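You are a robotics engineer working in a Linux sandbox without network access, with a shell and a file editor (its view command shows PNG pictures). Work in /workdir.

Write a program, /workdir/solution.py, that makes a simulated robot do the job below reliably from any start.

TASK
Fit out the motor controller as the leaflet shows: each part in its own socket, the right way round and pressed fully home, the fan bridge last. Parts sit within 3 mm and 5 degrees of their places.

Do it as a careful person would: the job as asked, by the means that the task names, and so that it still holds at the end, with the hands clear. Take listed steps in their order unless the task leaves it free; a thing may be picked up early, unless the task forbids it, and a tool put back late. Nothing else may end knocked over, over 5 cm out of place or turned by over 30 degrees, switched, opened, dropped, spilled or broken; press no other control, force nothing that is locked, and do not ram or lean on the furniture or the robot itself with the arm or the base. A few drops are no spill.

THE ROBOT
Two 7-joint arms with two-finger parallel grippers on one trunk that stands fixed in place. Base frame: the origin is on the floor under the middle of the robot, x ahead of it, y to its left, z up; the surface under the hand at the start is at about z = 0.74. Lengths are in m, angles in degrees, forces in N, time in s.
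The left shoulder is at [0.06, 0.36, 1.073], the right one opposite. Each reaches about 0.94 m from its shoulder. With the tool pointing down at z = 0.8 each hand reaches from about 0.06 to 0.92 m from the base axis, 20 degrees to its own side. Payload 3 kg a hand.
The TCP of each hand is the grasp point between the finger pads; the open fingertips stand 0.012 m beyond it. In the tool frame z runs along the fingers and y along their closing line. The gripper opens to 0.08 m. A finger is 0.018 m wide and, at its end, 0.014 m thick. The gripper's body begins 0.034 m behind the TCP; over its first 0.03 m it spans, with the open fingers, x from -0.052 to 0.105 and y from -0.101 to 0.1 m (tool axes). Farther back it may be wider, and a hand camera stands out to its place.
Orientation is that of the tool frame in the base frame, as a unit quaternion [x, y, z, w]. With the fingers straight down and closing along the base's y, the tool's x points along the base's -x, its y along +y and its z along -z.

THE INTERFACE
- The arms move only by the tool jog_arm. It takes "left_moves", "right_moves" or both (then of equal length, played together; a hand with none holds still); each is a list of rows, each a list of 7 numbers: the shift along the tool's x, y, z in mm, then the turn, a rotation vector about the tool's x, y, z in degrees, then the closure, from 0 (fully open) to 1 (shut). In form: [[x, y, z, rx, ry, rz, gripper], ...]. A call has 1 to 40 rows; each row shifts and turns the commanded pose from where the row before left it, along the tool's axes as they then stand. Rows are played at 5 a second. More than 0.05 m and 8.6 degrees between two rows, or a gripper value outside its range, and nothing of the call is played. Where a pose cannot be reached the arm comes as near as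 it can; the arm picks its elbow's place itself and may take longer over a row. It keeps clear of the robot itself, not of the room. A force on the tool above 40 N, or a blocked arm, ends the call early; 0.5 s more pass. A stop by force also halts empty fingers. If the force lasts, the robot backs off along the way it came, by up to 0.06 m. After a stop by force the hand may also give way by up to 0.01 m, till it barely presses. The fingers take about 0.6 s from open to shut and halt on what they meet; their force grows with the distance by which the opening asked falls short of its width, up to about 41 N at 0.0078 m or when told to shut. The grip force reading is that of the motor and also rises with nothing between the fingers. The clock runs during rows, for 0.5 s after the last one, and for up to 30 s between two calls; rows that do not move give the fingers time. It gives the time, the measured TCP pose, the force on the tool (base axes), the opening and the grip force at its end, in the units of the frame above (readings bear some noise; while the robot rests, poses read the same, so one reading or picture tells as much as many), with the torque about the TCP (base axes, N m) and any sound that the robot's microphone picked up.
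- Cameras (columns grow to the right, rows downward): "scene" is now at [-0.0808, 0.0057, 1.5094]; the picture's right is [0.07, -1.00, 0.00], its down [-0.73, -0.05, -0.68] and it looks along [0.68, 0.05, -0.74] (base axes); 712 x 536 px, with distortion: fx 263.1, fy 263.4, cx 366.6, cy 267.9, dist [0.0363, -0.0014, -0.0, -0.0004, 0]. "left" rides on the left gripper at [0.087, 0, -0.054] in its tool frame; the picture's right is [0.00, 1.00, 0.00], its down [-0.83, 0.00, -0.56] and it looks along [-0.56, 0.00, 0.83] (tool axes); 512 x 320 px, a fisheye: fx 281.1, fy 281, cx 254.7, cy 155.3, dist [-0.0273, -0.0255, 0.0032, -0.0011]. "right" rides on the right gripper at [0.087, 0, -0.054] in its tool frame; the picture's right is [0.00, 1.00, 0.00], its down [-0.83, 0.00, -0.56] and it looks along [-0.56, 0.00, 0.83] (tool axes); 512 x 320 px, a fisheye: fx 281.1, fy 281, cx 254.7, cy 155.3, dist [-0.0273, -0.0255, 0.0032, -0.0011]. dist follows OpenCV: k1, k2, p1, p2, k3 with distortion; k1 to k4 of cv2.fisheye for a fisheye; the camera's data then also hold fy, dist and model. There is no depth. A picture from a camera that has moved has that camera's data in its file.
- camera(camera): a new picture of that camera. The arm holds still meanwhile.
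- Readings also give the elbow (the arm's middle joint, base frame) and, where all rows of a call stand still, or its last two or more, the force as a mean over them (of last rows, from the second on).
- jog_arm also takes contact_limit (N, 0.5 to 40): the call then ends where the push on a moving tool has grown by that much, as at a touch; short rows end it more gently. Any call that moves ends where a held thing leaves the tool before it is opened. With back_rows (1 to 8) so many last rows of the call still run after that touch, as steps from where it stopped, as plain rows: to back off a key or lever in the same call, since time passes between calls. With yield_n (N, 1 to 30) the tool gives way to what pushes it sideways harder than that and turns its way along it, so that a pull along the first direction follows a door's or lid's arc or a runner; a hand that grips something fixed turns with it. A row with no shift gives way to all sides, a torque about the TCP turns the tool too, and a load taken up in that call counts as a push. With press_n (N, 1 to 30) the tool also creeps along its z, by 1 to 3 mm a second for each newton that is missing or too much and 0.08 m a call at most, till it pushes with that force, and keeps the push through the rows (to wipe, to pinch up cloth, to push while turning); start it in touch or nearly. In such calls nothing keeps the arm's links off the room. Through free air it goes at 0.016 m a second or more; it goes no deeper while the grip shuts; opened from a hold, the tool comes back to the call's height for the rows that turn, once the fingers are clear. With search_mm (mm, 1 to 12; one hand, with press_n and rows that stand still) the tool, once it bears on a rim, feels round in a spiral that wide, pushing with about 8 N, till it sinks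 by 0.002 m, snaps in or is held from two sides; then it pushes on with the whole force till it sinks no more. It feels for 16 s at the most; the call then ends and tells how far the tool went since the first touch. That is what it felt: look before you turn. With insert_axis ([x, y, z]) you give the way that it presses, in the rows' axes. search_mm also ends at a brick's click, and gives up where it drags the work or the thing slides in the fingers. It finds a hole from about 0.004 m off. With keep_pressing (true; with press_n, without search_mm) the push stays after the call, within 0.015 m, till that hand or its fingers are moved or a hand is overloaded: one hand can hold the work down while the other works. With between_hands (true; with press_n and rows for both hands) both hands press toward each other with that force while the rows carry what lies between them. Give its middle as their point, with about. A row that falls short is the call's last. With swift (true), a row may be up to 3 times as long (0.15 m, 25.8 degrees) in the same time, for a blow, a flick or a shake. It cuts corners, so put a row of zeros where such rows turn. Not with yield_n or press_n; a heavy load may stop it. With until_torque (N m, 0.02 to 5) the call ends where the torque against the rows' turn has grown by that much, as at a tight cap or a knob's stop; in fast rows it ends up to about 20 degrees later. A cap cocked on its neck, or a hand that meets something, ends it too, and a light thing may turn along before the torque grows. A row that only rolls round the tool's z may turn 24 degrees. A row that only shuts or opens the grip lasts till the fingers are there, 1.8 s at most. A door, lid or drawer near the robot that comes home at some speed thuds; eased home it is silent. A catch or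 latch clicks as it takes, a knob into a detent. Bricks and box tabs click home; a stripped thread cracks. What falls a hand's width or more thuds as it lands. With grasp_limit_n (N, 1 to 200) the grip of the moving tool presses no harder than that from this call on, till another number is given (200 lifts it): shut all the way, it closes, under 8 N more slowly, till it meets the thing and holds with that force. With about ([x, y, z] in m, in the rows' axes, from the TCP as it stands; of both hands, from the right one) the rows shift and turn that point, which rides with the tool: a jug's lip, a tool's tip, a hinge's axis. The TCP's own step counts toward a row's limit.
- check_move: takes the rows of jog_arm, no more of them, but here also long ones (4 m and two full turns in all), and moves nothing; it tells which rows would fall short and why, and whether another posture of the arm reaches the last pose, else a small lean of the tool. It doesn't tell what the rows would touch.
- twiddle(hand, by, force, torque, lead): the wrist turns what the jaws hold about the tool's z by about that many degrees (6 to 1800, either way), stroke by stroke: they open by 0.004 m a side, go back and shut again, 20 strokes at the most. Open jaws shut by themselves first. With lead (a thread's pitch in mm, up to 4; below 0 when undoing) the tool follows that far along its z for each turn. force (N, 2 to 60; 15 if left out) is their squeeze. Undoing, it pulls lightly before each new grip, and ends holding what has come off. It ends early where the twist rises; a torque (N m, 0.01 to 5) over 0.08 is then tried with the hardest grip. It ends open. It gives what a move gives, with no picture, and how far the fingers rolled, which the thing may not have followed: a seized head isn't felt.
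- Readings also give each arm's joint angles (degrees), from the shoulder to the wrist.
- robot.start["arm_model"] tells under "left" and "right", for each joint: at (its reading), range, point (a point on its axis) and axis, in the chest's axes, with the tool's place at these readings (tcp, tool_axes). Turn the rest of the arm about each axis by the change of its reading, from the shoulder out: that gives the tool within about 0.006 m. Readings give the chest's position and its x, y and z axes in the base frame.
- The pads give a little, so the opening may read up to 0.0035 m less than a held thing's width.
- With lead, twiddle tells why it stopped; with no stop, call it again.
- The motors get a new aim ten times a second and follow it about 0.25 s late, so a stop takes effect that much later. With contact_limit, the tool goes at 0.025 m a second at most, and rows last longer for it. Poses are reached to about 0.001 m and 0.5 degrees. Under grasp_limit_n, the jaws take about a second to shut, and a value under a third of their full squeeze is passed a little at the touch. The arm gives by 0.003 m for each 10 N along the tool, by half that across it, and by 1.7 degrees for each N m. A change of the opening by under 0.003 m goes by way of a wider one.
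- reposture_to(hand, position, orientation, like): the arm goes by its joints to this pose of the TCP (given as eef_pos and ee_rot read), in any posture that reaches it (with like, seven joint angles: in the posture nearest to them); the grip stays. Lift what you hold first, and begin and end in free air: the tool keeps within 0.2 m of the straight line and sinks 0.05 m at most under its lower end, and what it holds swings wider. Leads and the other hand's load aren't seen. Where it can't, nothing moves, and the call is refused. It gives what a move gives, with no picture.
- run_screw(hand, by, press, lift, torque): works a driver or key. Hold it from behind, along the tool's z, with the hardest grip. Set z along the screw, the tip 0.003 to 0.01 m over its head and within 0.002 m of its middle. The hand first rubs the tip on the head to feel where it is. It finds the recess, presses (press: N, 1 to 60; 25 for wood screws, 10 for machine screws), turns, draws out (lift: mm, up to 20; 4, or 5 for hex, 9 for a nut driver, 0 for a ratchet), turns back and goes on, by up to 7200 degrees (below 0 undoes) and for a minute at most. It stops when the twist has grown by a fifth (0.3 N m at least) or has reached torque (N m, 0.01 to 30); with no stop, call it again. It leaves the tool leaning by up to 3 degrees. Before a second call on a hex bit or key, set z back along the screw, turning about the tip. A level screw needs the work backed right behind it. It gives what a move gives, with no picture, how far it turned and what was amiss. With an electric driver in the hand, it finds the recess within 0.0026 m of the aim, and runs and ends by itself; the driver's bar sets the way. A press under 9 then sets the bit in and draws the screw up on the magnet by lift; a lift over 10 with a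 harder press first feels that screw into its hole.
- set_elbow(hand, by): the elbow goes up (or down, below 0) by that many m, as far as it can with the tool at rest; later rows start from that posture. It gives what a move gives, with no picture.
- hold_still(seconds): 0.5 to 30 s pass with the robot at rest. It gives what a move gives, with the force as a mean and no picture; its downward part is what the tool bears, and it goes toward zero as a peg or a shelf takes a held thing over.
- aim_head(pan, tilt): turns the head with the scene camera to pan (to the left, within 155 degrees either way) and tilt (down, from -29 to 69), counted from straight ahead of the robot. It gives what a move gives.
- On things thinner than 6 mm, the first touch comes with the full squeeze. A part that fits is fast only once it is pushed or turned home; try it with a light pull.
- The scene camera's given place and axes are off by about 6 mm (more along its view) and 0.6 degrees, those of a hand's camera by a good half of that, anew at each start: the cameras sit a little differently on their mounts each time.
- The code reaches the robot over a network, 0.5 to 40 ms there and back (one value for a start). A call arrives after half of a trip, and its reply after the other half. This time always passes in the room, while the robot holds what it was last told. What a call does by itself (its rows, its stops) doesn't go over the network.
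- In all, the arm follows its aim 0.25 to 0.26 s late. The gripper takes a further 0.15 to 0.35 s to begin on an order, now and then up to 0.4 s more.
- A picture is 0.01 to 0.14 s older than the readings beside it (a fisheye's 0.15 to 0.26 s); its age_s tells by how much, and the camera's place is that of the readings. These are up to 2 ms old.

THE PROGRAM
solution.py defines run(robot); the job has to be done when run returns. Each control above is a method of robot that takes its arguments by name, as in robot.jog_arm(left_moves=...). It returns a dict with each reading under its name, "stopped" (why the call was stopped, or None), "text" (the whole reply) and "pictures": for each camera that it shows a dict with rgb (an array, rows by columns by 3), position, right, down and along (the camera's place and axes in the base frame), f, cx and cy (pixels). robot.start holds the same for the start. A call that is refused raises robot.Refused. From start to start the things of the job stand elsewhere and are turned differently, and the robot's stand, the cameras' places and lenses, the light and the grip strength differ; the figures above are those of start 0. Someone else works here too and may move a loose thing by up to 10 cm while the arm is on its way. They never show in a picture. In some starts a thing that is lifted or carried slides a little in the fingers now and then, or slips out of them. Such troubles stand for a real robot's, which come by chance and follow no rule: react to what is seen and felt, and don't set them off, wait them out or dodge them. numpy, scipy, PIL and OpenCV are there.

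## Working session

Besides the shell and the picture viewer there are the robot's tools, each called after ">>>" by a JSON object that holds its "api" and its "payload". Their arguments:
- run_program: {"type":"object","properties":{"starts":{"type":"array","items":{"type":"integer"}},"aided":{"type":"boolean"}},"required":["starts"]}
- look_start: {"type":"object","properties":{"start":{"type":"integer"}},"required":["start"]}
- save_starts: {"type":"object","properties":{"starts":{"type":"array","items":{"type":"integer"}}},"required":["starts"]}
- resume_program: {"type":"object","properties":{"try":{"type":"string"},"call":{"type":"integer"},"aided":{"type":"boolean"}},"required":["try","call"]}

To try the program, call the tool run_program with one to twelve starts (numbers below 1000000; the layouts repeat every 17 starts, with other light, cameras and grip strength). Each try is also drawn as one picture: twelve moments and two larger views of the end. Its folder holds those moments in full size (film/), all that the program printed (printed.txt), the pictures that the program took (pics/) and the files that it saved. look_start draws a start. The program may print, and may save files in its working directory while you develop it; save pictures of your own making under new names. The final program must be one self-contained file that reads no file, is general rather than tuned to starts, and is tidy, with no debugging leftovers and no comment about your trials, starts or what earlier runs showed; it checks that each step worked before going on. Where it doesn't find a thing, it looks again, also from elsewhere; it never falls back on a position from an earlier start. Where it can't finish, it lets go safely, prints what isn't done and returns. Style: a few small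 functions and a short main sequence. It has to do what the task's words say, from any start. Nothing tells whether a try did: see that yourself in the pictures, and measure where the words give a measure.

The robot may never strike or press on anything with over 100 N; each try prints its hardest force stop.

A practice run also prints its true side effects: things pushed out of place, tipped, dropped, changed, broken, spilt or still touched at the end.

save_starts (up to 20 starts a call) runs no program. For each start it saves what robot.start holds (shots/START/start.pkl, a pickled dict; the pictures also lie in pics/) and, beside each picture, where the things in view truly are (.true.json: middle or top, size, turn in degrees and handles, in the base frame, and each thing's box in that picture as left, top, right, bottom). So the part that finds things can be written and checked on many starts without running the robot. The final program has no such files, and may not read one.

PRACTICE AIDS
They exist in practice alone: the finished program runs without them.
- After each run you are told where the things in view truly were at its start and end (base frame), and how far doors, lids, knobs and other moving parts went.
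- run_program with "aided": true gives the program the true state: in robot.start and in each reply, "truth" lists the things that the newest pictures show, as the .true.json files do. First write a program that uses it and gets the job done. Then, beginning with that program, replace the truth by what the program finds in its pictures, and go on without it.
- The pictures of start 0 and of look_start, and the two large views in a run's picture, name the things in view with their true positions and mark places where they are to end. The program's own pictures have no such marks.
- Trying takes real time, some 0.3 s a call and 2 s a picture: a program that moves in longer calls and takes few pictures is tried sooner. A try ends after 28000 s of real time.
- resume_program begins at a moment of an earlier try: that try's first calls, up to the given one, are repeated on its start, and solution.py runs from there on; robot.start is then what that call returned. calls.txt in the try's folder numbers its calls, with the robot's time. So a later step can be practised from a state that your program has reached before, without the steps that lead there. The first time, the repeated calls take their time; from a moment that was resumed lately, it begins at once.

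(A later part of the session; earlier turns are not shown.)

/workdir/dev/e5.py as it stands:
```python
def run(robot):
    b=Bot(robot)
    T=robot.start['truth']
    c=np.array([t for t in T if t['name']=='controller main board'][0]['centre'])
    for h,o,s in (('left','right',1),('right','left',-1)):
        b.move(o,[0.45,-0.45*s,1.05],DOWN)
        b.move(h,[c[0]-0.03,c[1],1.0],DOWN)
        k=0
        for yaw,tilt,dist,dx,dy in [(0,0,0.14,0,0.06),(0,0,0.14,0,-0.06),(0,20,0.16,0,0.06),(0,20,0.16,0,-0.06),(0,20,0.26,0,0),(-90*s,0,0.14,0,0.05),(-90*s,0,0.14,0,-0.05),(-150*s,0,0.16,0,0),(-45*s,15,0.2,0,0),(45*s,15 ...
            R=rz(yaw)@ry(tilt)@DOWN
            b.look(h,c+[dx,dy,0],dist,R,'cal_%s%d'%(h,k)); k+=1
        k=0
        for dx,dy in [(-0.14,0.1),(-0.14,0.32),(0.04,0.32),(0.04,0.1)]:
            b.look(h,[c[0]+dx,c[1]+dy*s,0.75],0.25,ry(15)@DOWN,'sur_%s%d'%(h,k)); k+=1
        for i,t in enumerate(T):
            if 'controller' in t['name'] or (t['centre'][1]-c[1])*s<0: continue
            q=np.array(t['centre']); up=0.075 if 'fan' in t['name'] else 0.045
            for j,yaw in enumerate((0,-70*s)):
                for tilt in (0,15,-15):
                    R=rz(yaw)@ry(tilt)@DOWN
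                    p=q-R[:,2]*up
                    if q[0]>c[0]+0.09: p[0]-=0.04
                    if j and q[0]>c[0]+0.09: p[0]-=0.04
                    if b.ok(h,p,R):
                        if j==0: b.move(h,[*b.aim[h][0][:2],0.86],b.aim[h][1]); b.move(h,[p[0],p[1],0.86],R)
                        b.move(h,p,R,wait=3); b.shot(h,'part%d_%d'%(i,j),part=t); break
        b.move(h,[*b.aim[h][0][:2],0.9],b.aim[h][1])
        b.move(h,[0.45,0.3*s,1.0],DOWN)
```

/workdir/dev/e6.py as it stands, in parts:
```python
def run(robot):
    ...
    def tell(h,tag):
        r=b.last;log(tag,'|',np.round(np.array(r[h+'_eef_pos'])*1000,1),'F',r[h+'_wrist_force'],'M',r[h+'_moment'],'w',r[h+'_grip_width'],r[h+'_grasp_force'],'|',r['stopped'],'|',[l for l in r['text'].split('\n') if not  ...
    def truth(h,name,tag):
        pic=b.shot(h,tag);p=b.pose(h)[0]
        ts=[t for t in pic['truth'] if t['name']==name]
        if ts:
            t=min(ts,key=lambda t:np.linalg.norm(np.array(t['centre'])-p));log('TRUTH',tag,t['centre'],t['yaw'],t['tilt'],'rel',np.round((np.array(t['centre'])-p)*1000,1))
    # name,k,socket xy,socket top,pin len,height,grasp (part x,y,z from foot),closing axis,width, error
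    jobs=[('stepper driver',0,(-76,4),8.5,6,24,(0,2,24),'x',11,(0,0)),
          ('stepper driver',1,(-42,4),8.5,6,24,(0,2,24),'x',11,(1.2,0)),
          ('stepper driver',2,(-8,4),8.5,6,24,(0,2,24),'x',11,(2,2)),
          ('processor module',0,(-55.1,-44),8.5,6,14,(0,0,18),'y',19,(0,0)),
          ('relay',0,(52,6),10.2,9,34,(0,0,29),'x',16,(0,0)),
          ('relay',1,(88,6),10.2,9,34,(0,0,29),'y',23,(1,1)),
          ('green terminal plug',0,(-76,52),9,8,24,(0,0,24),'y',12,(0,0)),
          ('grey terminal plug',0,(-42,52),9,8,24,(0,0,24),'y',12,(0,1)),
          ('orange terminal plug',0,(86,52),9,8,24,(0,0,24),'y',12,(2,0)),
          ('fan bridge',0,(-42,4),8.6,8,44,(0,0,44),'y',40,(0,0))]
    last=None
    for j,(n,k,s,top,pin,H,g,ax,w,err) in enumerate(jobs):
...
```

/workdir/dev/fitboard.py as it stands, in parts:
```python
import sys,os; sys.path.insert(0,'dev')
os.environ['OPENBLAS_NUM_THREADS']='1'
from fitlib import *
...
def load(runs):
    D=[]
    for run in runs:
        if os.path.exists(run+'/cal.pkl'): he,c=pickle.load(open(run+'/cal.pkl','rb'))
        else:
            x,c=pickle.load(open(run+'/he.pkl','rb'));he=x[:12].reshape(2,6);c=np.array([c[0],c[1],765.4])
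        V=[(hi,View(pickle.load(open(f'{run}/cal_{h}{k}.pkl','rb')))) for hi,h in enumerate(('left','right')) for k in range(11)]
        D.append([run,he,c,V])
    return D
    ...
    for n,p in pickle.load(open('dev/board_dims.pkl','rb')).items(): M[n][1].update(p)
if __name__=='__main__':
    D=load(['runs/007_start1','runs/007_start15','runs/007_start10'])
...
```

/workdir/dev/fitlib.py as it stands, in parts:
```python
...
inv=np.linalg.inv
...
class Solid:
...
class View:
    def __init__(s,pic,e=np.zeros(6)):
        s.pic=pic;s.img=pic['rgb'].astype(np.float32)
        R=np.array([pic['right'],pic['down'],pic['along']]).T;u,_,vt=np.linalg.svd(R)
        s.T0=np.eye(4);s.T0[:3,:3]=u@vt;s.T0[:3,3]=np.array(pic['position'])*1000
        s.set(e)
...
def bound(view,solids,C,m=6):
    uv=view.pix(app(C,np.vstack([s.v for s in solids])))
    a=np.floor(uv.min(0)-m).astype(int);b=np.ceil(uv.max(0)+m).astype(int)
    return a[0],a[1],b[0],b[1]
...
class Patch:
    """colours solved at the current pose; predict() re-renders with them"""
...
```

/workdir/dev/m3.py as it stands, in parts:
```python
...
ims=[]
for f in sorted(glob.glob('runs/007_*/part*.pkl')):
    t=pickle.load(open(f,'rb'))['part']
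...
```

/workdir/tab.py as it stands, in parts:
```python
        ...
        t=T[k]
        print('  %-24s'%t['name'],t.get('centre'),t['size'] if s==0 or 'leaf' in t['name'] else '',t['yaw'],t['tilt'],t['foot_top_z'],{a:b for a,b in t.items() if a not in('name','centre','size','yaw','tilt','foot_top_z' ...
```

View /workdir/pics/m3.png

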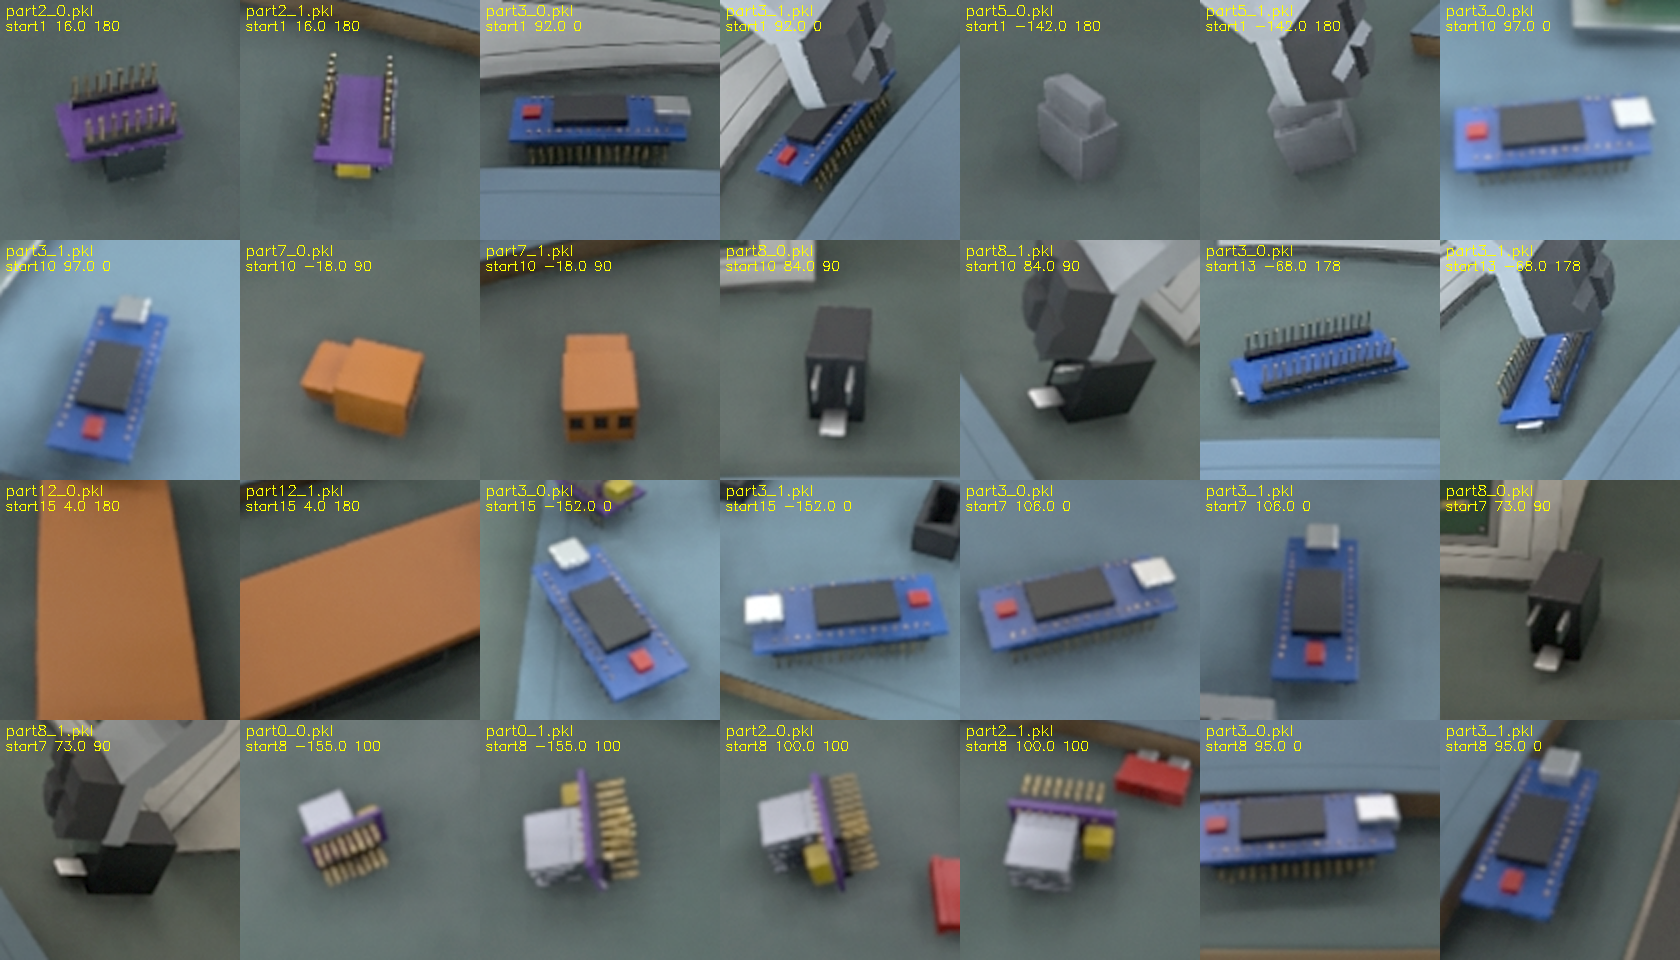

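View /workdir/pics/m4.png

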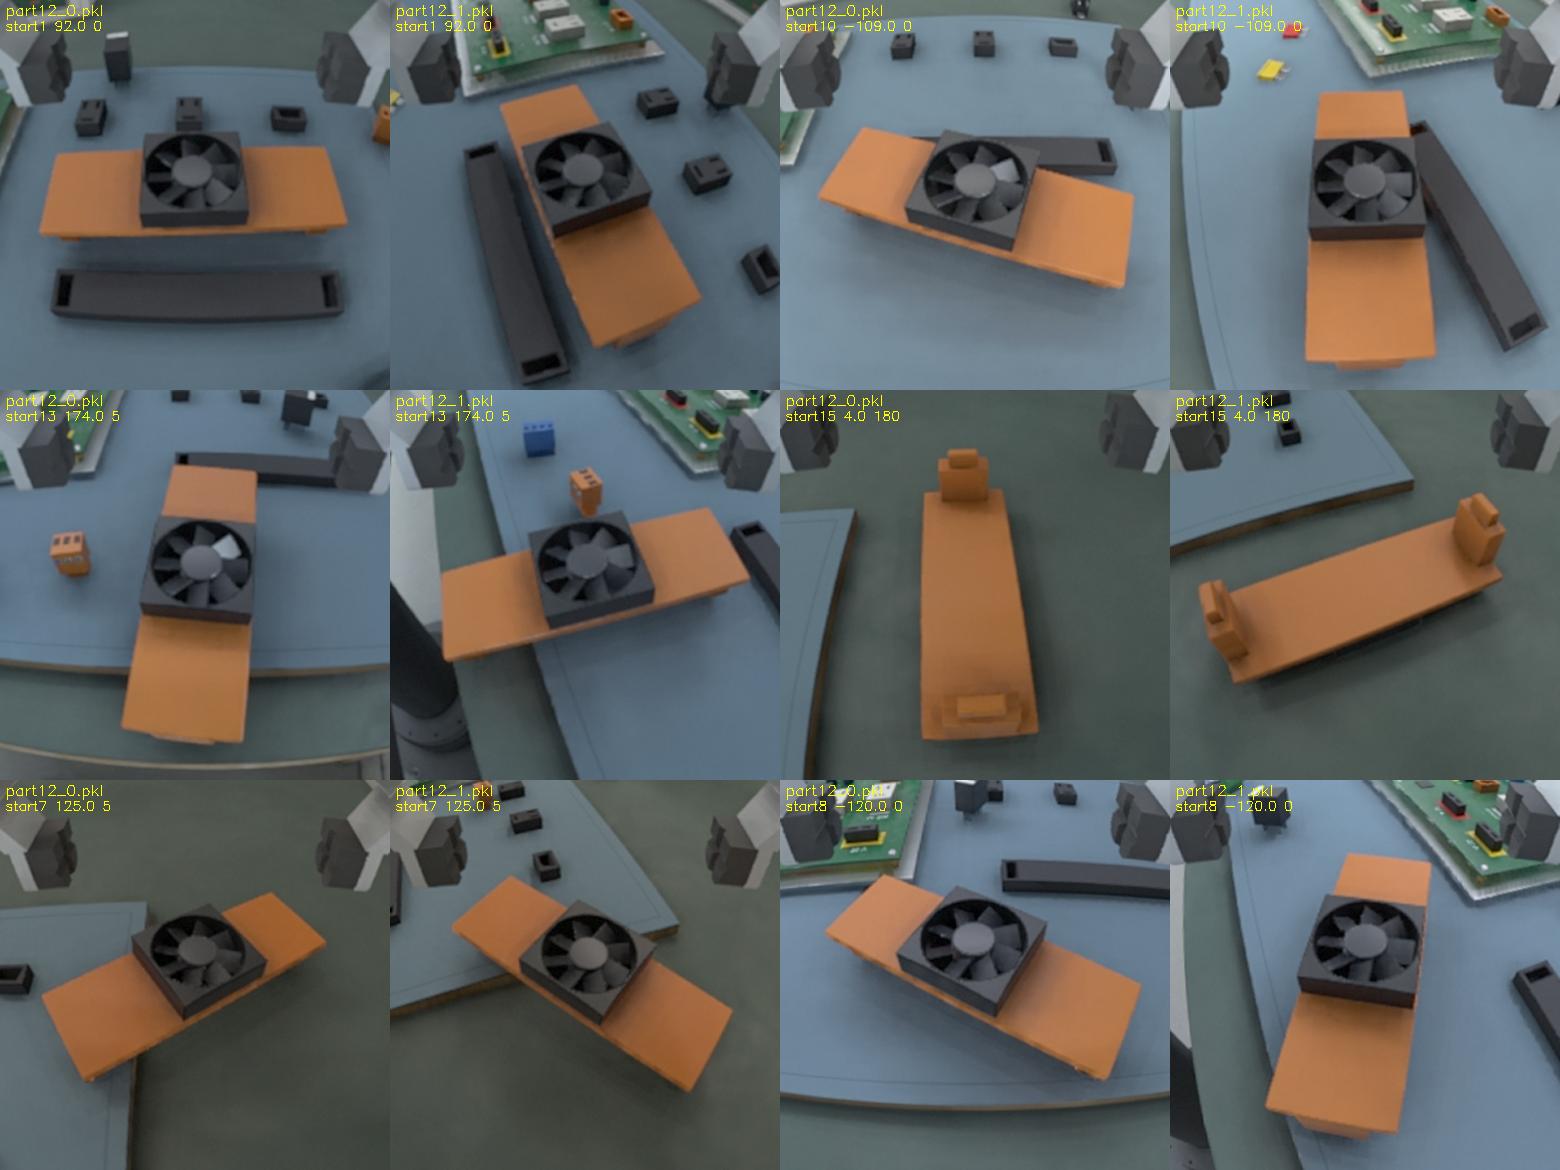

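```bash
mkdir -p /workdir/src && cd /workdir && cat > src/a_geometry.py <<'E'
import functools
import itertools

import cv2
import numpy as np
from numpy.linalg import inv, norm
from scipy.optimize import least_squares
from scipy.spatial.transform import Rotation

cv2.setNumThreads(1)


# ---------------------------------------------------------------- geometry (mm, degrees, 4 x 4 poses)

def frame(shift=(0, 0, 0), turn=(0, 0, 0)):
    pose = np.eye(4)
    pose[:3, :3] = Rotation.from_rotvec(turn, degrees=True).as_matrix()
    pose[:3, 3] = shift
    return pose


def shift(x=0, y=0, z=0):
    return frame((x, y, z))


def turn(x=0, y=0, z=0):
    return frame(turn=(x, y, z))


def apply(pose, points):
    return np.asarray(points) @ pose[:3, :3].T + pose[:3, 3]


def twist(pose):
    return np.r_[pose[:3, 3], Rotation.from_matrix(pose[:3, :3]).as_rotvec(degrees=True)]


def gap(a, b):
    """Distance and angle between two poses."""
    step = twist(inv(a) @ b)
    return norm(step[:3]), norm(step[3:])


def at(pose, position):
    """The same orientation at another position."""
    moved = pose.copy()
    moved[:3, 3] = position
    return moved


class Shape:
    """A set of six-sided convex blocks, each of one material."""
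    FACES = np.array([(0, 1, 3, 2), (4, 6, 7, 5), (0, 4, 5, 1), (2, 3, 7, 6), (0, 2, 6, 4), (1, 5, 7, 3)])

    def __init__(self, corners, paint):
        self.corners, self.paint = corners, paint

    def __add__(self, other):
        return Shape(np.concatenate([self.corners, other.corners]), np.r_[self.paint, other.paint])

    def placed(self, pose):
        return Shape(apply(pose, self.corners), self.paint)

    def planes(self):
        quad = self.corners[:, self.FACES]
        normal = np.cross(quad[:, :, 2] - quad[:, :, 0], quad[:, :, 3] - quad[:, :, 1])
        return normal, (normal * quad[:, :, 0]).sum(-1)

    @property
    def points(self):
        return self.corners.reshape(-1, 3)


def block(material, size, heights, xs=(0,), ys=(0,), taper=0):
    """Equal upright blocks at all xs and ys; taper widens their back and narrows their front."""
    corners = [[(x + i * (size[0] + j * taper) / 2, y + j * size[1] / 2, z)
                for i in (-1, 1) for j in (-1, 1) for z in heights] for x in xs for y in ys]
    return Shape(np.array(corners, float), np.full(len(corners), PAINT[material]))


def join(shapes):
    return functools.reduce(Shape.__add__, shapes)


def row(count, pitch, middle=0):
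    return middle + pitch * (np.arange(count) - (count - 1) / 2)

E
cat > src/c_view.py <<'E'

# ---------------------------------------------------------------- pictures

@functools.lru_cache(8)
def fisheye_rays(lens, size, fine):
    """Unit rays of a picture, with fine x fine staggered samples to a pixel."""
    fx, fy, cx, cy, *dist = lens
    v, u = np.mgrid[:size[0] * fine, :size[1] * fine]
    x = ((u + (v % fine + .5) / fine) / fine - .5 - cx) / fx
    y = ((v + (u % fine + .5) / fine) / fine - .5 - cy) / fy
    angle = radius = np.hypot(x, y) + 1e-9
    for _ in range(8):
        angle = radius / np.polyval([*dist[::-1], 1], angle ** 2)
    return np.stack([np.sin(angle) * x / radius, np.sin(angle) * y / radius, np.cos(angle)]).astype(np.float32)


def camera_pose(picture):
    axes = np.array([picture['right'], picture['down'], picture['along']]).T
    return frame(1000 * np.array(picture['position']), Rotation.from_matrix(axes).as_rotvec(degrees=True))


class View:
    """A picture of a hand camera, with the means to draw shapes into it."""

    def __init__(self, picture, mount, gain, fingers):
        self.rgb = np.float32(picture['rgb'] * gain)
        self.size = self.rgb.shape[:2]
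        self.lens = (picture['f'], picture['fy'], picture['cx'], picture['cy'], *picture['dist'])
        self.pose = camera_pose(picture) @ mount
        self.whole = (0, 0, self.size[1], self.size[0])
        self.fingers = cv2.dilate(self.draw(fingers, self.whole)[1], np.ones((5, 5)))

    def rays(self, box, fine=1):
        u0, v0, u1, v1 = np.multiply(box, fine)
        return fisheye_rays(self.lens, self.size, fine)[:, v0:v1, u0:u1]

    def pixels(self, points):
        fx, fy, cx, cy, *dist = self.lens
        local = (points - self.pose[:3, 3]) @ self.pose[:3, :3]
        radius = np.hypot(local[..., 0], local[..., 1]) + 1e-9
        angle = np.minimum(np.arctan2(radius, local[..., 2]), 1.5)
        scale = angle * np.polyval([*dist[::-1], 1], angle ** 2) / radius
        return local[..., :2] * scale[..., None] * (fx, fy) + (cx, cy)

    def ground(self, u, v, height):
        """Where the rays of these pixels meet a level plane."""
        ray = np.moveaxis(self.rays(self.whole)[:, v, u], 0, -1) @ self.pose[:3, :3].T
        return self.pose[:3, 3] + ray * (height - self.pose[2, 3]) / np.minimum(ray[..., 2:], -1e-3)

    def box(self, points, margin):
        uv = self.pixels(points)
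        corners = np.r_[np.floor(uv.min(0) - margin), np.ceil(uv.max(0) + margin)]
        return tuple(np.clip(corners, 0, self.whole[2:] * 2).astype(int))

    def draw(self, shape, box, fine=1):
        """Per sample: the face seen (6 * block + side, or -1) and its nearness (1 / distance)."""
        rays = self.rays(box, fine)
        face, near = np.full(rays.shape[1:], -1, np.int16), np.zeros(rays.shape[1:], np.float32)
        normal, offset = shape.placed(inv(self.pose)).planes()
        uv = (self.pixels(shape.corners) + .5 - box[:2]) * fine
        span = np.ptp(uv, axis=1).max(1, keepdims=True)
        margin = 2 + span ** 2 / (500 * fine)
        starts, ends = (np.maximum(e, 0).astype(int) for e in (uv.min(1) - margin, uv.max(1) + margin))
        for k, (start, end) in enumerate(zip(starts, ends)):
            window = np.s_[start[1]:end[1], start[0]:end[0]]
            front = offset[k] < 0
            if near[window].size and front.any():
                meet = np.tensordot(np.float32(normal[k] / offset[k][:, None]), rays[(slice(None), *window)], 1)
                entry = meet[front].min(0)
                hit = (entry > meet[~front].max(0)) & (entry > near[window])
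                near[window][hit] = entry[hit]
                face[window][hit] = 6 * k + np.flatnonzero(front)[meet[front][:, hit].argmin(0)]
        return face, near


def cut(image, box):
    return image[box[1]:box[3], box[0]:box[2]]


def smooth(image, sigma):
    return cv2.GaussianBlur(image, (0, 0), sigma).reshape(image.shape) if sigma else image


def slope(image):
    return np.stack(np.gradient(image, axis=(1, 0)), -1)


def compare(view, shape, pose, blur):
    """Paints the shape into the view with the colours that suit best, over the background around it.

    Gives the normal equations for a better pose (a twist in the shape's own axes) and the misfit."""
    shape = shape.placed(pose)
    box = view.box(shape.points, 6 + 2 * blur)
    image = cut(view.rgb, box)
    size, fine = image.shape[1::-1], 3 if image.size < 15000 and not blur else 2
    face, near = view.draw(shape, box, fine) if min(size) > 12 else (None, np.zeros(1))
    if not near.any():
        return np.zeros((6, 6)), np.zeros(6), np.zeros(2)
    label = np.where(face < 0, -1, 6 * shape.paint[face // 6] + face % 6)
    share = np.stack([cv2.resize(np.float32(label == k), size, interpolation=cv2.INTER_AREA)
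                      for k in np.unique(label[label >= 0])], -1)
    share, image = smooth(share, np.hypot(.7, blur)), smooth(image, blur)
    cover = share.sum(-1, keepdims=True)
    near = cv2.dilate(near[::fine, ::fine], np.ones((5 + 2 * int(2 * blur),) * 2))
    fingers = cut(view.fingers, box)
    weight = np.float32((near > 0) & (cv2.dilate(fingers, np.ones((1 + 2 * int(blur),) * 2)) < .97 * near))
    outside = np.float32(cover < .03) + 1e-6
    back = sum(w * smooth(np.dstack([image, np.ones_like(cover)]) * outside, s * (1.5 + blur)) for w, s in ((1, 1), (.01, 4)))
    back = back[..., :3] / back[..., 3:]
    used = weight > 0
    if used.sum() < 30:
        return np.zeros((6, 6)), np.zeros(6), np.zeros(2)
    basis, wanted = share[used], (image - (1 - cover) * back)[used]
    mean = basis.T @ image[used] / (basis.sum(0)[:, None] + 1e-3)
    colours = np.linalg.solve(basis.T @ basis + .3 * np.eye(basis.shape[1]), basis.T @ wanted + .3 * mean)
    error = wanted - basis @ colours
    edge = (slope(share @ np.float32(colours)) - back[..., None] * slope(cover))[used]
    points = apply(view.pose, view.rays(box)[:, used].T / near[used][:, None])
    arms = points - pose[:3, 3]
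    motion = np.stack([np.broadcast_to(a, arms.shape) for a in pose[:3, :3].T]
                      + [np.radians(np.cross(a, arms)) for a in pose[:3, :3].T], 1)
    flow = (view.pixels(points[:, None] + .1 * motion) - view.pixels(points)[:, None]) / .1
    jacobian = (-edge @ flow.transpose(0, 2, 1) / NOISE).reshape(-1, 6)
    miss = (error ** 2).mean(1) / NOISE ** 2
    trusted = jacobian / np.repeat(1 + miss, 3)[:, None]
    return trusted.T @ jacobian, trusted.T @ error.ravel() / NOISE, np.array([np.log1p(miss).sum(), len(miss)])


def refine(views, shapes, pose, expected=None, spread=(20, 20, 20, 20, 20, 20), blurs=(2, 2, 1, 1, 1, 0, 0, 0, 0)):
    """The pose at which the shapes match the views best, and how firmly the views fix it.

    It is drawn toward the expected pose with this spread, given along and about that pose's axes."""
    start = pose
    expected = pose if expected is None else expected
    axes = np.kron(np.eye(2), expected[:3, :3].T @ pose[:3, :3])
    prior = axes.T @ np.diag(1 / np.square(spread)) @ axes
    for blur in blurs:
        firm, pull, misfit = (sum(x) for x in zip(*(compare(v, s, pose, blur) for v in views for s in shapes)))
        firm, pull = firm * TRUST, pull * TRUST
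        step = np.linalg.solve(1.2 * firm + prior + np.eye(6) * .05, pull + prior @ twist(inv(pose) @ start))
        step /= max(1, norm(step[:3]) / 3, norm(step[3:]) / 6)
        pose = pose @ frame(step[:3], step[3:])
    return pose, firm

E
cat > dev/lib.py <<'E'
import sys,os,glob,pickle,time
os.environ['OPENBLAS_NUM_THREADS']='1'
import numpy as np,cv2
def load_src(*names):
    G={}
    for n in names: exec(compile(open('/workdir/src/'+n+'.py').read(),n,'exec'),G)
    return G
def tile(ims,cols,out):
    h=max(i.shape[0] for i in ims);w=max(i.shape[1] for i in ims)
    ims=[np.pad(i,((0,h-i.shape[0]),(0,w-i.shape[1]),(0,0))) for i in ims]
    while len(ims)%cols: ims.append(ims[0]*0)
    cv2.imwrite(out,np.vstack([np.hstack(ims[i:i+cols]) for i in range(0,len(ims),cols)]))
def overlay(view,shape,sc=4,box=None,gam=0.7,text=None,m=8):
    box=u0,v0,u1,v1=box or view.box(shape.points,m)
    if u1-u0<2 or v1-v0<2: return [np.zeros((4,4,3),np.uint8)]*2
    lab,_=view.draw(shape,box,sc)
    a=cv2.resize(view.rgb[v0:v1,u0:u1,::-1],None,fx=sc,fy=sc,interpolation=cv2.INTER_CUBIC)
    a=(255*(np.clip(a,0,255)/255.)**gam).astype(np.uint8);b=a.copy()
    e=np.zeros(lab.shape,bool);e[1:]|=lab[1:]!=lab[:-1];e[:,1:]|=lab[:,1:]!=lab[:,:-1]
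    b[e]=(255,0,255)
    a,b=a[::-1,::-1].copy(),b[::-1,::-1].copy()
    if text:
        for im in (a,b): cv2.putText(im,text,(2,12),0,.4,(0,255,255))
    return a,b
E
cat > dev/fitparts.py <<'E'
import sys; sys.path.insert(0,'dev')
from lib import *
G=load_src('a_geometry','c_view');G['NOISE']=12;G['TRUST']=.1
class D(dict):
    def __missing__(s,k): s[k]=len(s);return s[k]
G['PAINT']=D();globals().update(G)
import fitlib
def drv(p): return join([block('pins',(.7,18.4),(0,p['pin']),(-6.35,6.35)),block('black',(2.5,p['hl']),(p['pin'],p['z0']),(-6.35,6.35)),
  block('purple',(p['w'],p['l']),(p['z0'],p['z1']),ys=[p['y']]),block('metal',(4*p['fp']+p['ft'],p['sl']),(p['z1'],p['sb']),ys=[p['sy']]),
  block('metal',(p['ft'],p['sl']),(p['sb'],p['h']),row(5,p['fp']),[p['sy']]),block('yellow',(p['tw'],p['tl']),(p['z1'],p['th']),ys=[p['ty']])])
def cpu(p): return join([block('pins',(36.2,.7),(0,p['pin']),ys=(-7.62,7.62)),block('black2',(p['hl'],2.5),(p['pin'],p['z0']),ys=(-7.62,7.62)),
  block('blue',(p['l'],p['w']),(p['z0'],p['z1']),[p['x']]),block('black',(p['cl'],p['cw']),(p['z1'],p['ch']),[p['cx']]),
  block('metal',(p['ul'],p['uw']),(p['z1'],p['uh']),[p['ux']]),block('red',(p['bl'],p['bw']),(p['z1'],p['bh']),[p['bx']])])
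def plug(n):
  return lambda p: join([block('foot',(p['fw'],p['fl']),(0,p['z0']),ys=[p['fy']],taper=p['tp']),block('body',(p['w'],p['l']),(p['z0'],p['h'])),
  block('black',(p['hw'],p['hl']),(p['h'],p['h']+.05),row(n,p['pitch']),[p['hy']]),block('metal',(p['sw'],.3),(p['sz']-p['sw']/2,p['sz']+p['sw']/2),row(n,p['pitch']),[-p['l']/2-.15])])
def rel(p): return join([block('black',(p['w'],p['l']),(p['z0'],p['h'])),block('white',(p['sw'],p['sl']),(p['h'],p['h']+.05),ys=[p['sy']]),
  block('metal',(p['fw'],.8),(0,p['z0']),ys=[p['fy']]),block('metal',(.8,p['bl']),(0,p['z0']),(-p['bx'],p['bx']),[p['by']])])
def fus(p): return join([block('metal',(p['bw'],.7),(0,p['z0']),(-p['bx'],p['bx'])),block('red',(p['w'],p['l']),(p['z0'],p['z1'])),block('red2',(p['cw'],p['cl']),(p['z1'],p['h']))])
def fan(p): return join([block('o1',(p['pw'],p['pl']),(0,p['z0']),(-p['s'],p['s'])),block('o2',(p['lw'],p['ll']),(p['z0'],p['z1']),(-p['s'],p['s'])),
  block('o3',(p['l'],p['w']),(p['z1'],p['z2'])),block('black',(p['fl'],p['fw']),(p['z2'],p['h']),[p['fx']],[p['fy']])])
PL=dict(fl=7,fy=0,tp=2,z0=8,l=12,h=24,hw=3,hl=4,hy=1.5,pitch=5,sw=2.5,sz=18)
M={'driver':(drv,dict(pin=6,hl=20.3,z0=8.5,z1=10.1,w=16,l=25,y=-1.5,fp=2.45,ft=1.1,sl=14,sb=12,sy=2.5,h=24,tw=6,tl=6,th=14,ty=-9)),
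 'processor':(cpu,dict(pin=6,hl=38.1,z0=8.5,z1=10.1,l=46,w=18.5,x=0,cl=18,cw=12,ch=12.5,cx=2,ul=8,uw=7.5,uh=14,ux=-21,bl=4,bw=4,bh=12.5,bx=18)),
 'plug4':(plug(4),dict(PL,fw=17,w=20)),'plug3':(plug(3),dict(PL,fw=12,w=15)),
 'relay':(rel,dict(w=16,l=23,z0=9,h=34,sw=15.5,sl=4,sy=-9,fw=6.3,fy=-7,bl=4.8,bx=4.2,by=6)),
 'fuse':(fus,dict(bw=5.2,bx=4.65,z0=6.5,w=18.5,l=4,z1=17,cw=19.2,cl=5,h=19)),
 'bridge':(fan,dict(pw=5,pl=14,z0=7,s=58,lw=10,ll=24,z1=31,l=126,w=42,z2=34,fl=40,fw=40,h=44,fx=0,fy=0))}
if os.path.exists('dev/part_dims.pkl'):
    for n,p in pickle.load(open('dev/part_dims.pkl','rb')).items(): M[n][1].update(p)
def kind(n):
    return 'plug3' if n.startswith('orange') else 'plug4' if 'plug' in n else [k for k in M if k in n][0]
def fingers(r,h):
    T=frame(1000*np.array(r[h+'_eef_pos']),Rotation.from_quat(r[h+'_ee_rot']).as_rotvec(degrees=True));w=r[h+'_grip_width']*500
    return (block('f',(18,15),(-8,12.4),ys=(-w-7,w+7))+block('f',(22,28),(-34,-8),ys=(-w-14,w+14))).placed(T)
def mkview(pic,he,h): return View(pic,frame(he[:3],he[3:]),1.,fingers(pic['reading'],h))
def load():
    items=[]
    for run in sorted(glob.glob('runs/007_*')):
        he,c=pickle.load(open(run+'/cal.pkl','rb'))
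        for i in range(14):
            P=[pickle.load(open(f,'rb')) for f in sorted(glob.glob(f'{run}/part{i}_*.pkl'))]
            if not P: continue
            t=P[0]['part'];hi=int(t['centre'][1]*1000<round(c[1]/10)*10-1e-6);h=('left','right')[hi]
            items.append(dict(run=run,t=t,kind=kind(t['name']),views=[mkview(p,he[hi],h) for p in P]))
    return items
def cost(views,S,T): 
    c=sum(compare(v,S,T,0)[2] for v in views);return c[0]/max(c[1],1)
def init(it):
    f,p=M[it['kind']];S=f(p);t=it['t'];mid=(S.points.min(0)+S.points.max(0))/2;best=None
    for R in ([np.eye(4)] if t['tilt']==0 else [turn(t['tilt']),turn(-t['tilt']),turn(0,t['tilt']),turn(0,-t['tilt'])]):
      for dy in ((0,) if t['tilt']<20 or t['tilt']>170 else (0,90,180,270)):
        T=frame(1000*np.array(t['centre']),(0,0,t['yaw']+dy))@R@frame(-mid)
        if R is not None and t['tilt']>20:
            z=apply(T,S.points)[:,2]
            if abs(np.ptp(z)-1000*np.ptp(t['foot_top_z']))>4.5: continue
        T0=T;T,_=refine(it['views'],[S],T,spread=(1,1,1,2,2,2),blurs=(1,1,0,0));c=cost(it['views'],S,T)
        if best is None or c<best[0]: best=c,T,T0
    it['T'],it['T0']=best[1:]
if __name__=='__main__':
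    items=load()
    if os.path.exists('dev/poses.pkl'):
        for it,(a,b) in zip(items,pickle.load(open('dev/poses.pkl','rb'))): it['T'],it['T0']=a,b
    else:
        t=time.time()
        for it in items: init(it)
        print('init',time.time()-t)
    for rep,extra in enumerate(eval(sys.argv[1])):
      for n,(f,p) in M.items():
        K=list(p);H=np.eye(len(K))*30;g=np.zeros(len(K));h=.25
        def old(S): return [fitlib.Solid(c[[0,4,6,2],:2],c[0,2],c[1,2],int(k)) for c,k in zip(S.corners,S.paint)]
        S=f(p);alt=[(old(f({**p,k:p[k]+h})),old(f({**p,k:p[k]-h}))) for k in K];So=old(S)
        for it in [i for i in items if i['kind']==n][:14]:
            flat=it['t']['tilt']==0
            if flat:
                zs=round(it['t']['foot_top_z'][0],2)*1000
                T=it['T'];it['T']=frame((T[0,3],T[1,3],zs),(0,0,np.degrees(np.arctan2(T[1,0],T[0,0]))))
            it['T'],_=refine(it['views'],[S],it['T'],spread=(1,1,.02,.05,.05,2) if flat else (1,1,1,2,2,2),blurs=(0,0,0))
            for v in it['views']:
                ov=fitlib.View(dict(rgb=v.rgb,right=v.pose[:3,0],down=v.pose[:3,1],along=v.pose[:3,2],position=v.pose[:3,3]/1000,f=v.lens[0],fy=v.lens[1],cx=v.lens[2],cy=v.lens[3],dist=v.lens[4:]))
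                C=inv(v.pose)@it['T'];r=fitlib.bound(ov,So,C,6+int(2*extra))
                if r[0]<0 or r[1]<0 or r[2]>512 or r[3]>320 or cut(v.fingers,v.box(S.placed(it['T']).points,0)).any(): continue
                a,b,_=fitlib.Patch(ov,So,C,ss=2,extra=extra).normal([((x,C),(y,C),h) for x,y in alt]);H+=a;g+=b
        for k,dx in zip(K,np.clip(np.linalg.solve(H,g),-1,1)): p[k]=round(float(p[k]+dx),2)
      pickle.dump({n:p for n,(f,p) in M.items()},open('dev/part_dims.pkl','wb'))
    pickle.dump([(it['T'],it['T0']) for it in items],open('dev/poses.pkl','wb'))
    for n,(f,p) in M.items(): print(n,p)
    ims=[]
    for n,(f,p) in M.items():
        its=sorted([i for i in items if i['kind']==n][:14],key=lambda i:-i['t']['tilt'])
        for it in (its[0],its[1],its[-1]):
            for v in it['views'][:2]: ims.append(cv2.resize(overlay(v,f(p).placed(it['T']),4 if n!='bridge' else 1)[1],(256,200)))
    tile(ims,6,'pics/fit.png')
E
python - <<'E'
import pickle,glob
for r in sorted(glob.glob('/workdir/runs/007_*')): he,c=pickle.load(open(r+'/cal.pkl','rb'));print(r,he.round(1).tolist(),c.round(2))
E
time python dev/fitparts.py "(1,1,.5,0)"
```

```text
/workdir/runs/007_start1 [[-2.0, 1.9, 5.4, -0.3, 0.2, -0.5], [-0.7, 1.3, -4.3, -0.2, -0.1, 0.1]] [470.    20.   765.86]
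/workdir/runs/007_start10 [[-2.5, 1.6, -7.1, -0.3, 0.4, 0.0], [-0.6, 4.3, 5.6, -0.4, 0.2, 0.3]] [570.   -30.   765.15]
/workdir/runs/007_start13 [[-1.4, -0.3, 6.4, -0.2, 0.1, 0.0], [1.1, 0.6, 0.8, -0.3, 0.3, -0.3]] [470.   -80.   765.44]
/workdir/runs/007_start15 [[-0.2, 2.5, -8.1, -0.2, 0.1, -0.3], [-1.2, -3.0, 5.7, -0.0, -0.1, 0.1]] [470.   -80.   765.41]
/workdir/runs/007_start7 [[0.2, -0.9, -9.9, -0.3, -0.1, 0.3], [0.5, 1.0, -7.2, -0.3, -0.2, 0.2]] [470.   -80.   765.66]
/workdir/runs/007_start8 [[-5.1, -3.2, -1.3, -0.3, -0.1, 0.4], [-0.2, -2.9, 9.8, -0.4, -0.1, 0.3]] [470.   -30.   764.81]
init 45.76760792732239
driver {'pin': 5.96, 'hl': 19.96, 'z0': 8.4, 'z1': 10.28, 'w': 15.39, 'l': 24.42, 'y': -1.14, 'fp': 2.44, 'ft': 1.2, 'sl': 14.06, 'sb': 12.43, 'sy': 2.33, 'h': 23.87, 'tw': 6.66, 'tl': 5.76, 'th': 14.45, 'ty': -9.57}
processor {'pin': 5.88, 'hl': 37.99, 'z0': 8.56, 'z1': 10.08, 'l': 45.91, 'w': 18.49, 'x': -0.08, 'cl': 19.52, 'cw': 11.9, 'ch': 12.73, 'cx': 1.83, 'ul': 7.95, 'uw': 7.83, 'uh': 13.67, 'ux': -20.39, 'bl': 4.59, 'bw': 3.68, 'bh': 12.22, 'bx': 17.25}
plug4 {'fl': 6.73, 'fy': -0.0, 'tp': 1.75, 'z0': 8.76, 'l': 12.19, 'h': 23.7, 'hw': 2.98, 'hl': 4.55, 'hy': 1.41, 'pitch': 5.11, 'sw': 3.1, 'sz': 18.41, 'fw': 17.03, 'w': 19.91}
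plug3 {'fl': 6.9, 'fy': -0.06, 'tp': 1.92, 'z0': 8.23, 'l': 12.06, 'h': 23.52, 'hw': 3.05, 'hl': 4.5, 'hy': 1.37, 'pitch': 5.13, 'sw': 3.24, 'sz': 17.69, 'fw': 11.95, 'w': 14.91}
relay {'w': 15.13, 'l': 22.39, 'z0': 8.65, 'h': 33.63, 'sw': 14.07, 'sl': 4.52, 'sy': -8.55, 'fw': 6.05, 'fy': -7.38, 'bl': 3.95, 'bx': 4.28, 'by': 6.69}
fuse {'bw': 5.14, 'bx': 4.65, 'z0': 6.43, 'w': 18.38, 'l': 3.61, 'z1': 16.9, 'cw': 18.99, 'cl': 4.79, 'h': 18.93}
bridge {'pw': 4.78, 'pl': 13.59, 'z0': 7.83, 's': 57.49, 'lw': 10.98, 'll': 24.27, 'z1': 30.15, 'l': 125.54, 'w': 41.78, 'z2': 32.97, 'fl': 40.51, 'fw': 39.78, 'h': 43.18, 'fx': -0.06, 'fy': 0.04}
real	2m53.415s
user	2m49.457s
sys	0m2.973s
```

View /workdir/pics/fit.png

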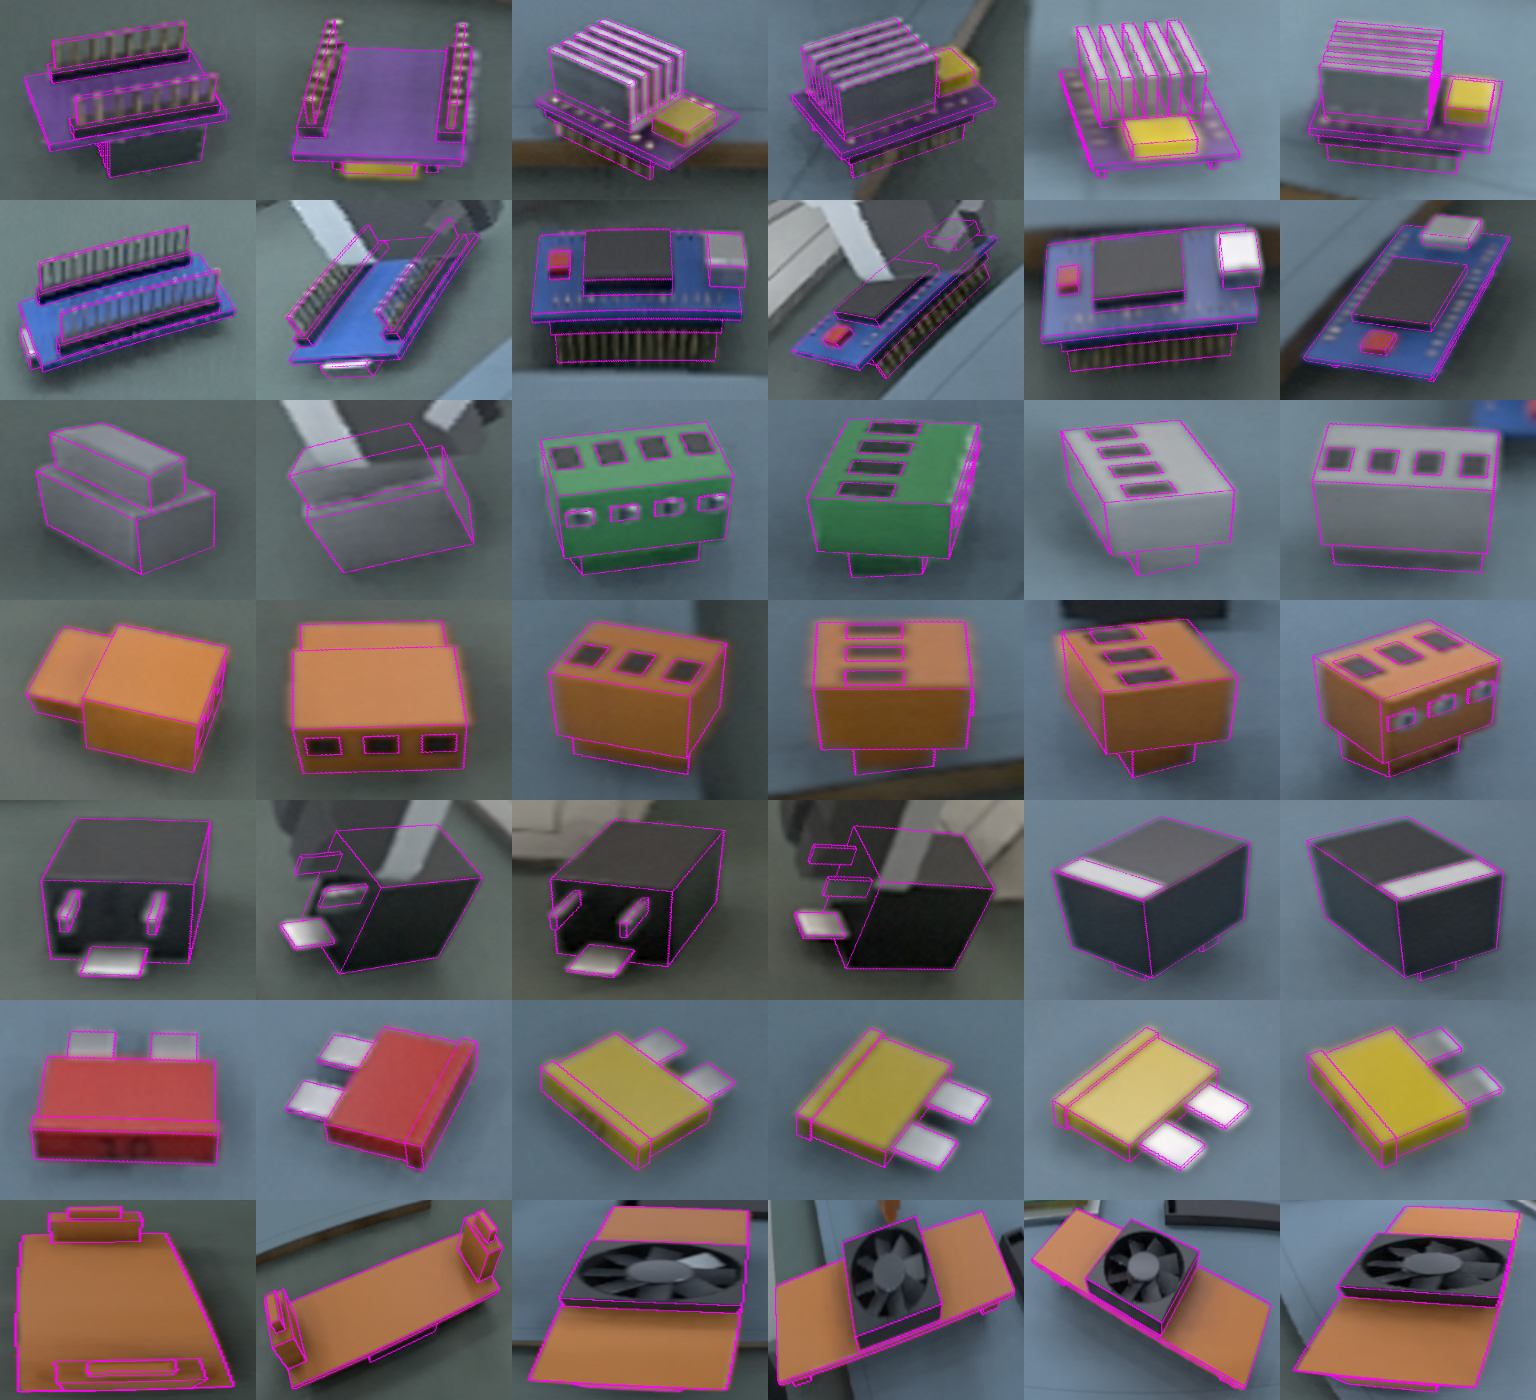

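```bash
cd /workdir && cat > dev/o2.py <<'E'
import sys; sys.path.insert(0,'dev')
from fitparts import *
def sur(run,names=['sur_%s%d'%(h,k) for h in('left','right') for k in range(4)]):
    he,c=pickle.load(open(run+'/cal.pkl','rb'));V=[]
    for n in names:
        h='left' if 'left' in n else 'right';V.append(mkview(pickle.load(open(f'{run}/{n}.pkl','rb')),he[int(h=='right')],h))
    return V,frame(c,(0,0,-90))
def ortho(V,B,xr,yr,z,s):
    X,Y=np.meshgrid(np.arange(xr[0],xr[1],1/s),np.arange(yr[1],yr[0],-1/s));P=apply(B,np.stack([X,Y,X*0+z],-1))
    out=np.zeros(X.shape+(3,));best=np.zeros(X.shape)
    for v in V:
        uv=v.pixels(P).astype(np.float32);im=cv2.remap(v.rgb,uv,None,cv2.INTER_CUBIC)
        ok=cv2.remap(np.float32(v.fingers==0),uv,None,cv2.INTER_LINEAR)>.99
        d=P-v.pose[:3,3];w=ok*(-d[...,2]/norm(d,axis=-1)**3);m=w>best;out[m]=im[m];best[m]=w[m]
    a=(255*(np.clip(out,0,255)/255)**.75).astype(np.uint8)[...,::-1].copy()
    for x in range(xr[0]//50*50,xr[1],50): cv2.putText(a,str(x),(int((x-xr[0])*s),12),0,.4,(0,255,255));a[:6,int(max(0,(x-xr[0])*s))]=255
    for y in range(yr[0]//50*50,yr[1],50): cv2.putText(a,str(y),(0,int((yr[1]-y)*s)),0,.4,(0,255,255));a[min(len(a)-1,int((yr[1]-y)*s)),:8]=255
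    return a
if __name__=='__main__':
    tile([ortho(*sur('runs/007_start%d'%k),(-560,560),(-300,260),z,1.4) for k,z in((13,-4.5),(7,-25.5))],1,'pics/o2.png')
E
python dev/o2.py
```

```text
(no output)
```

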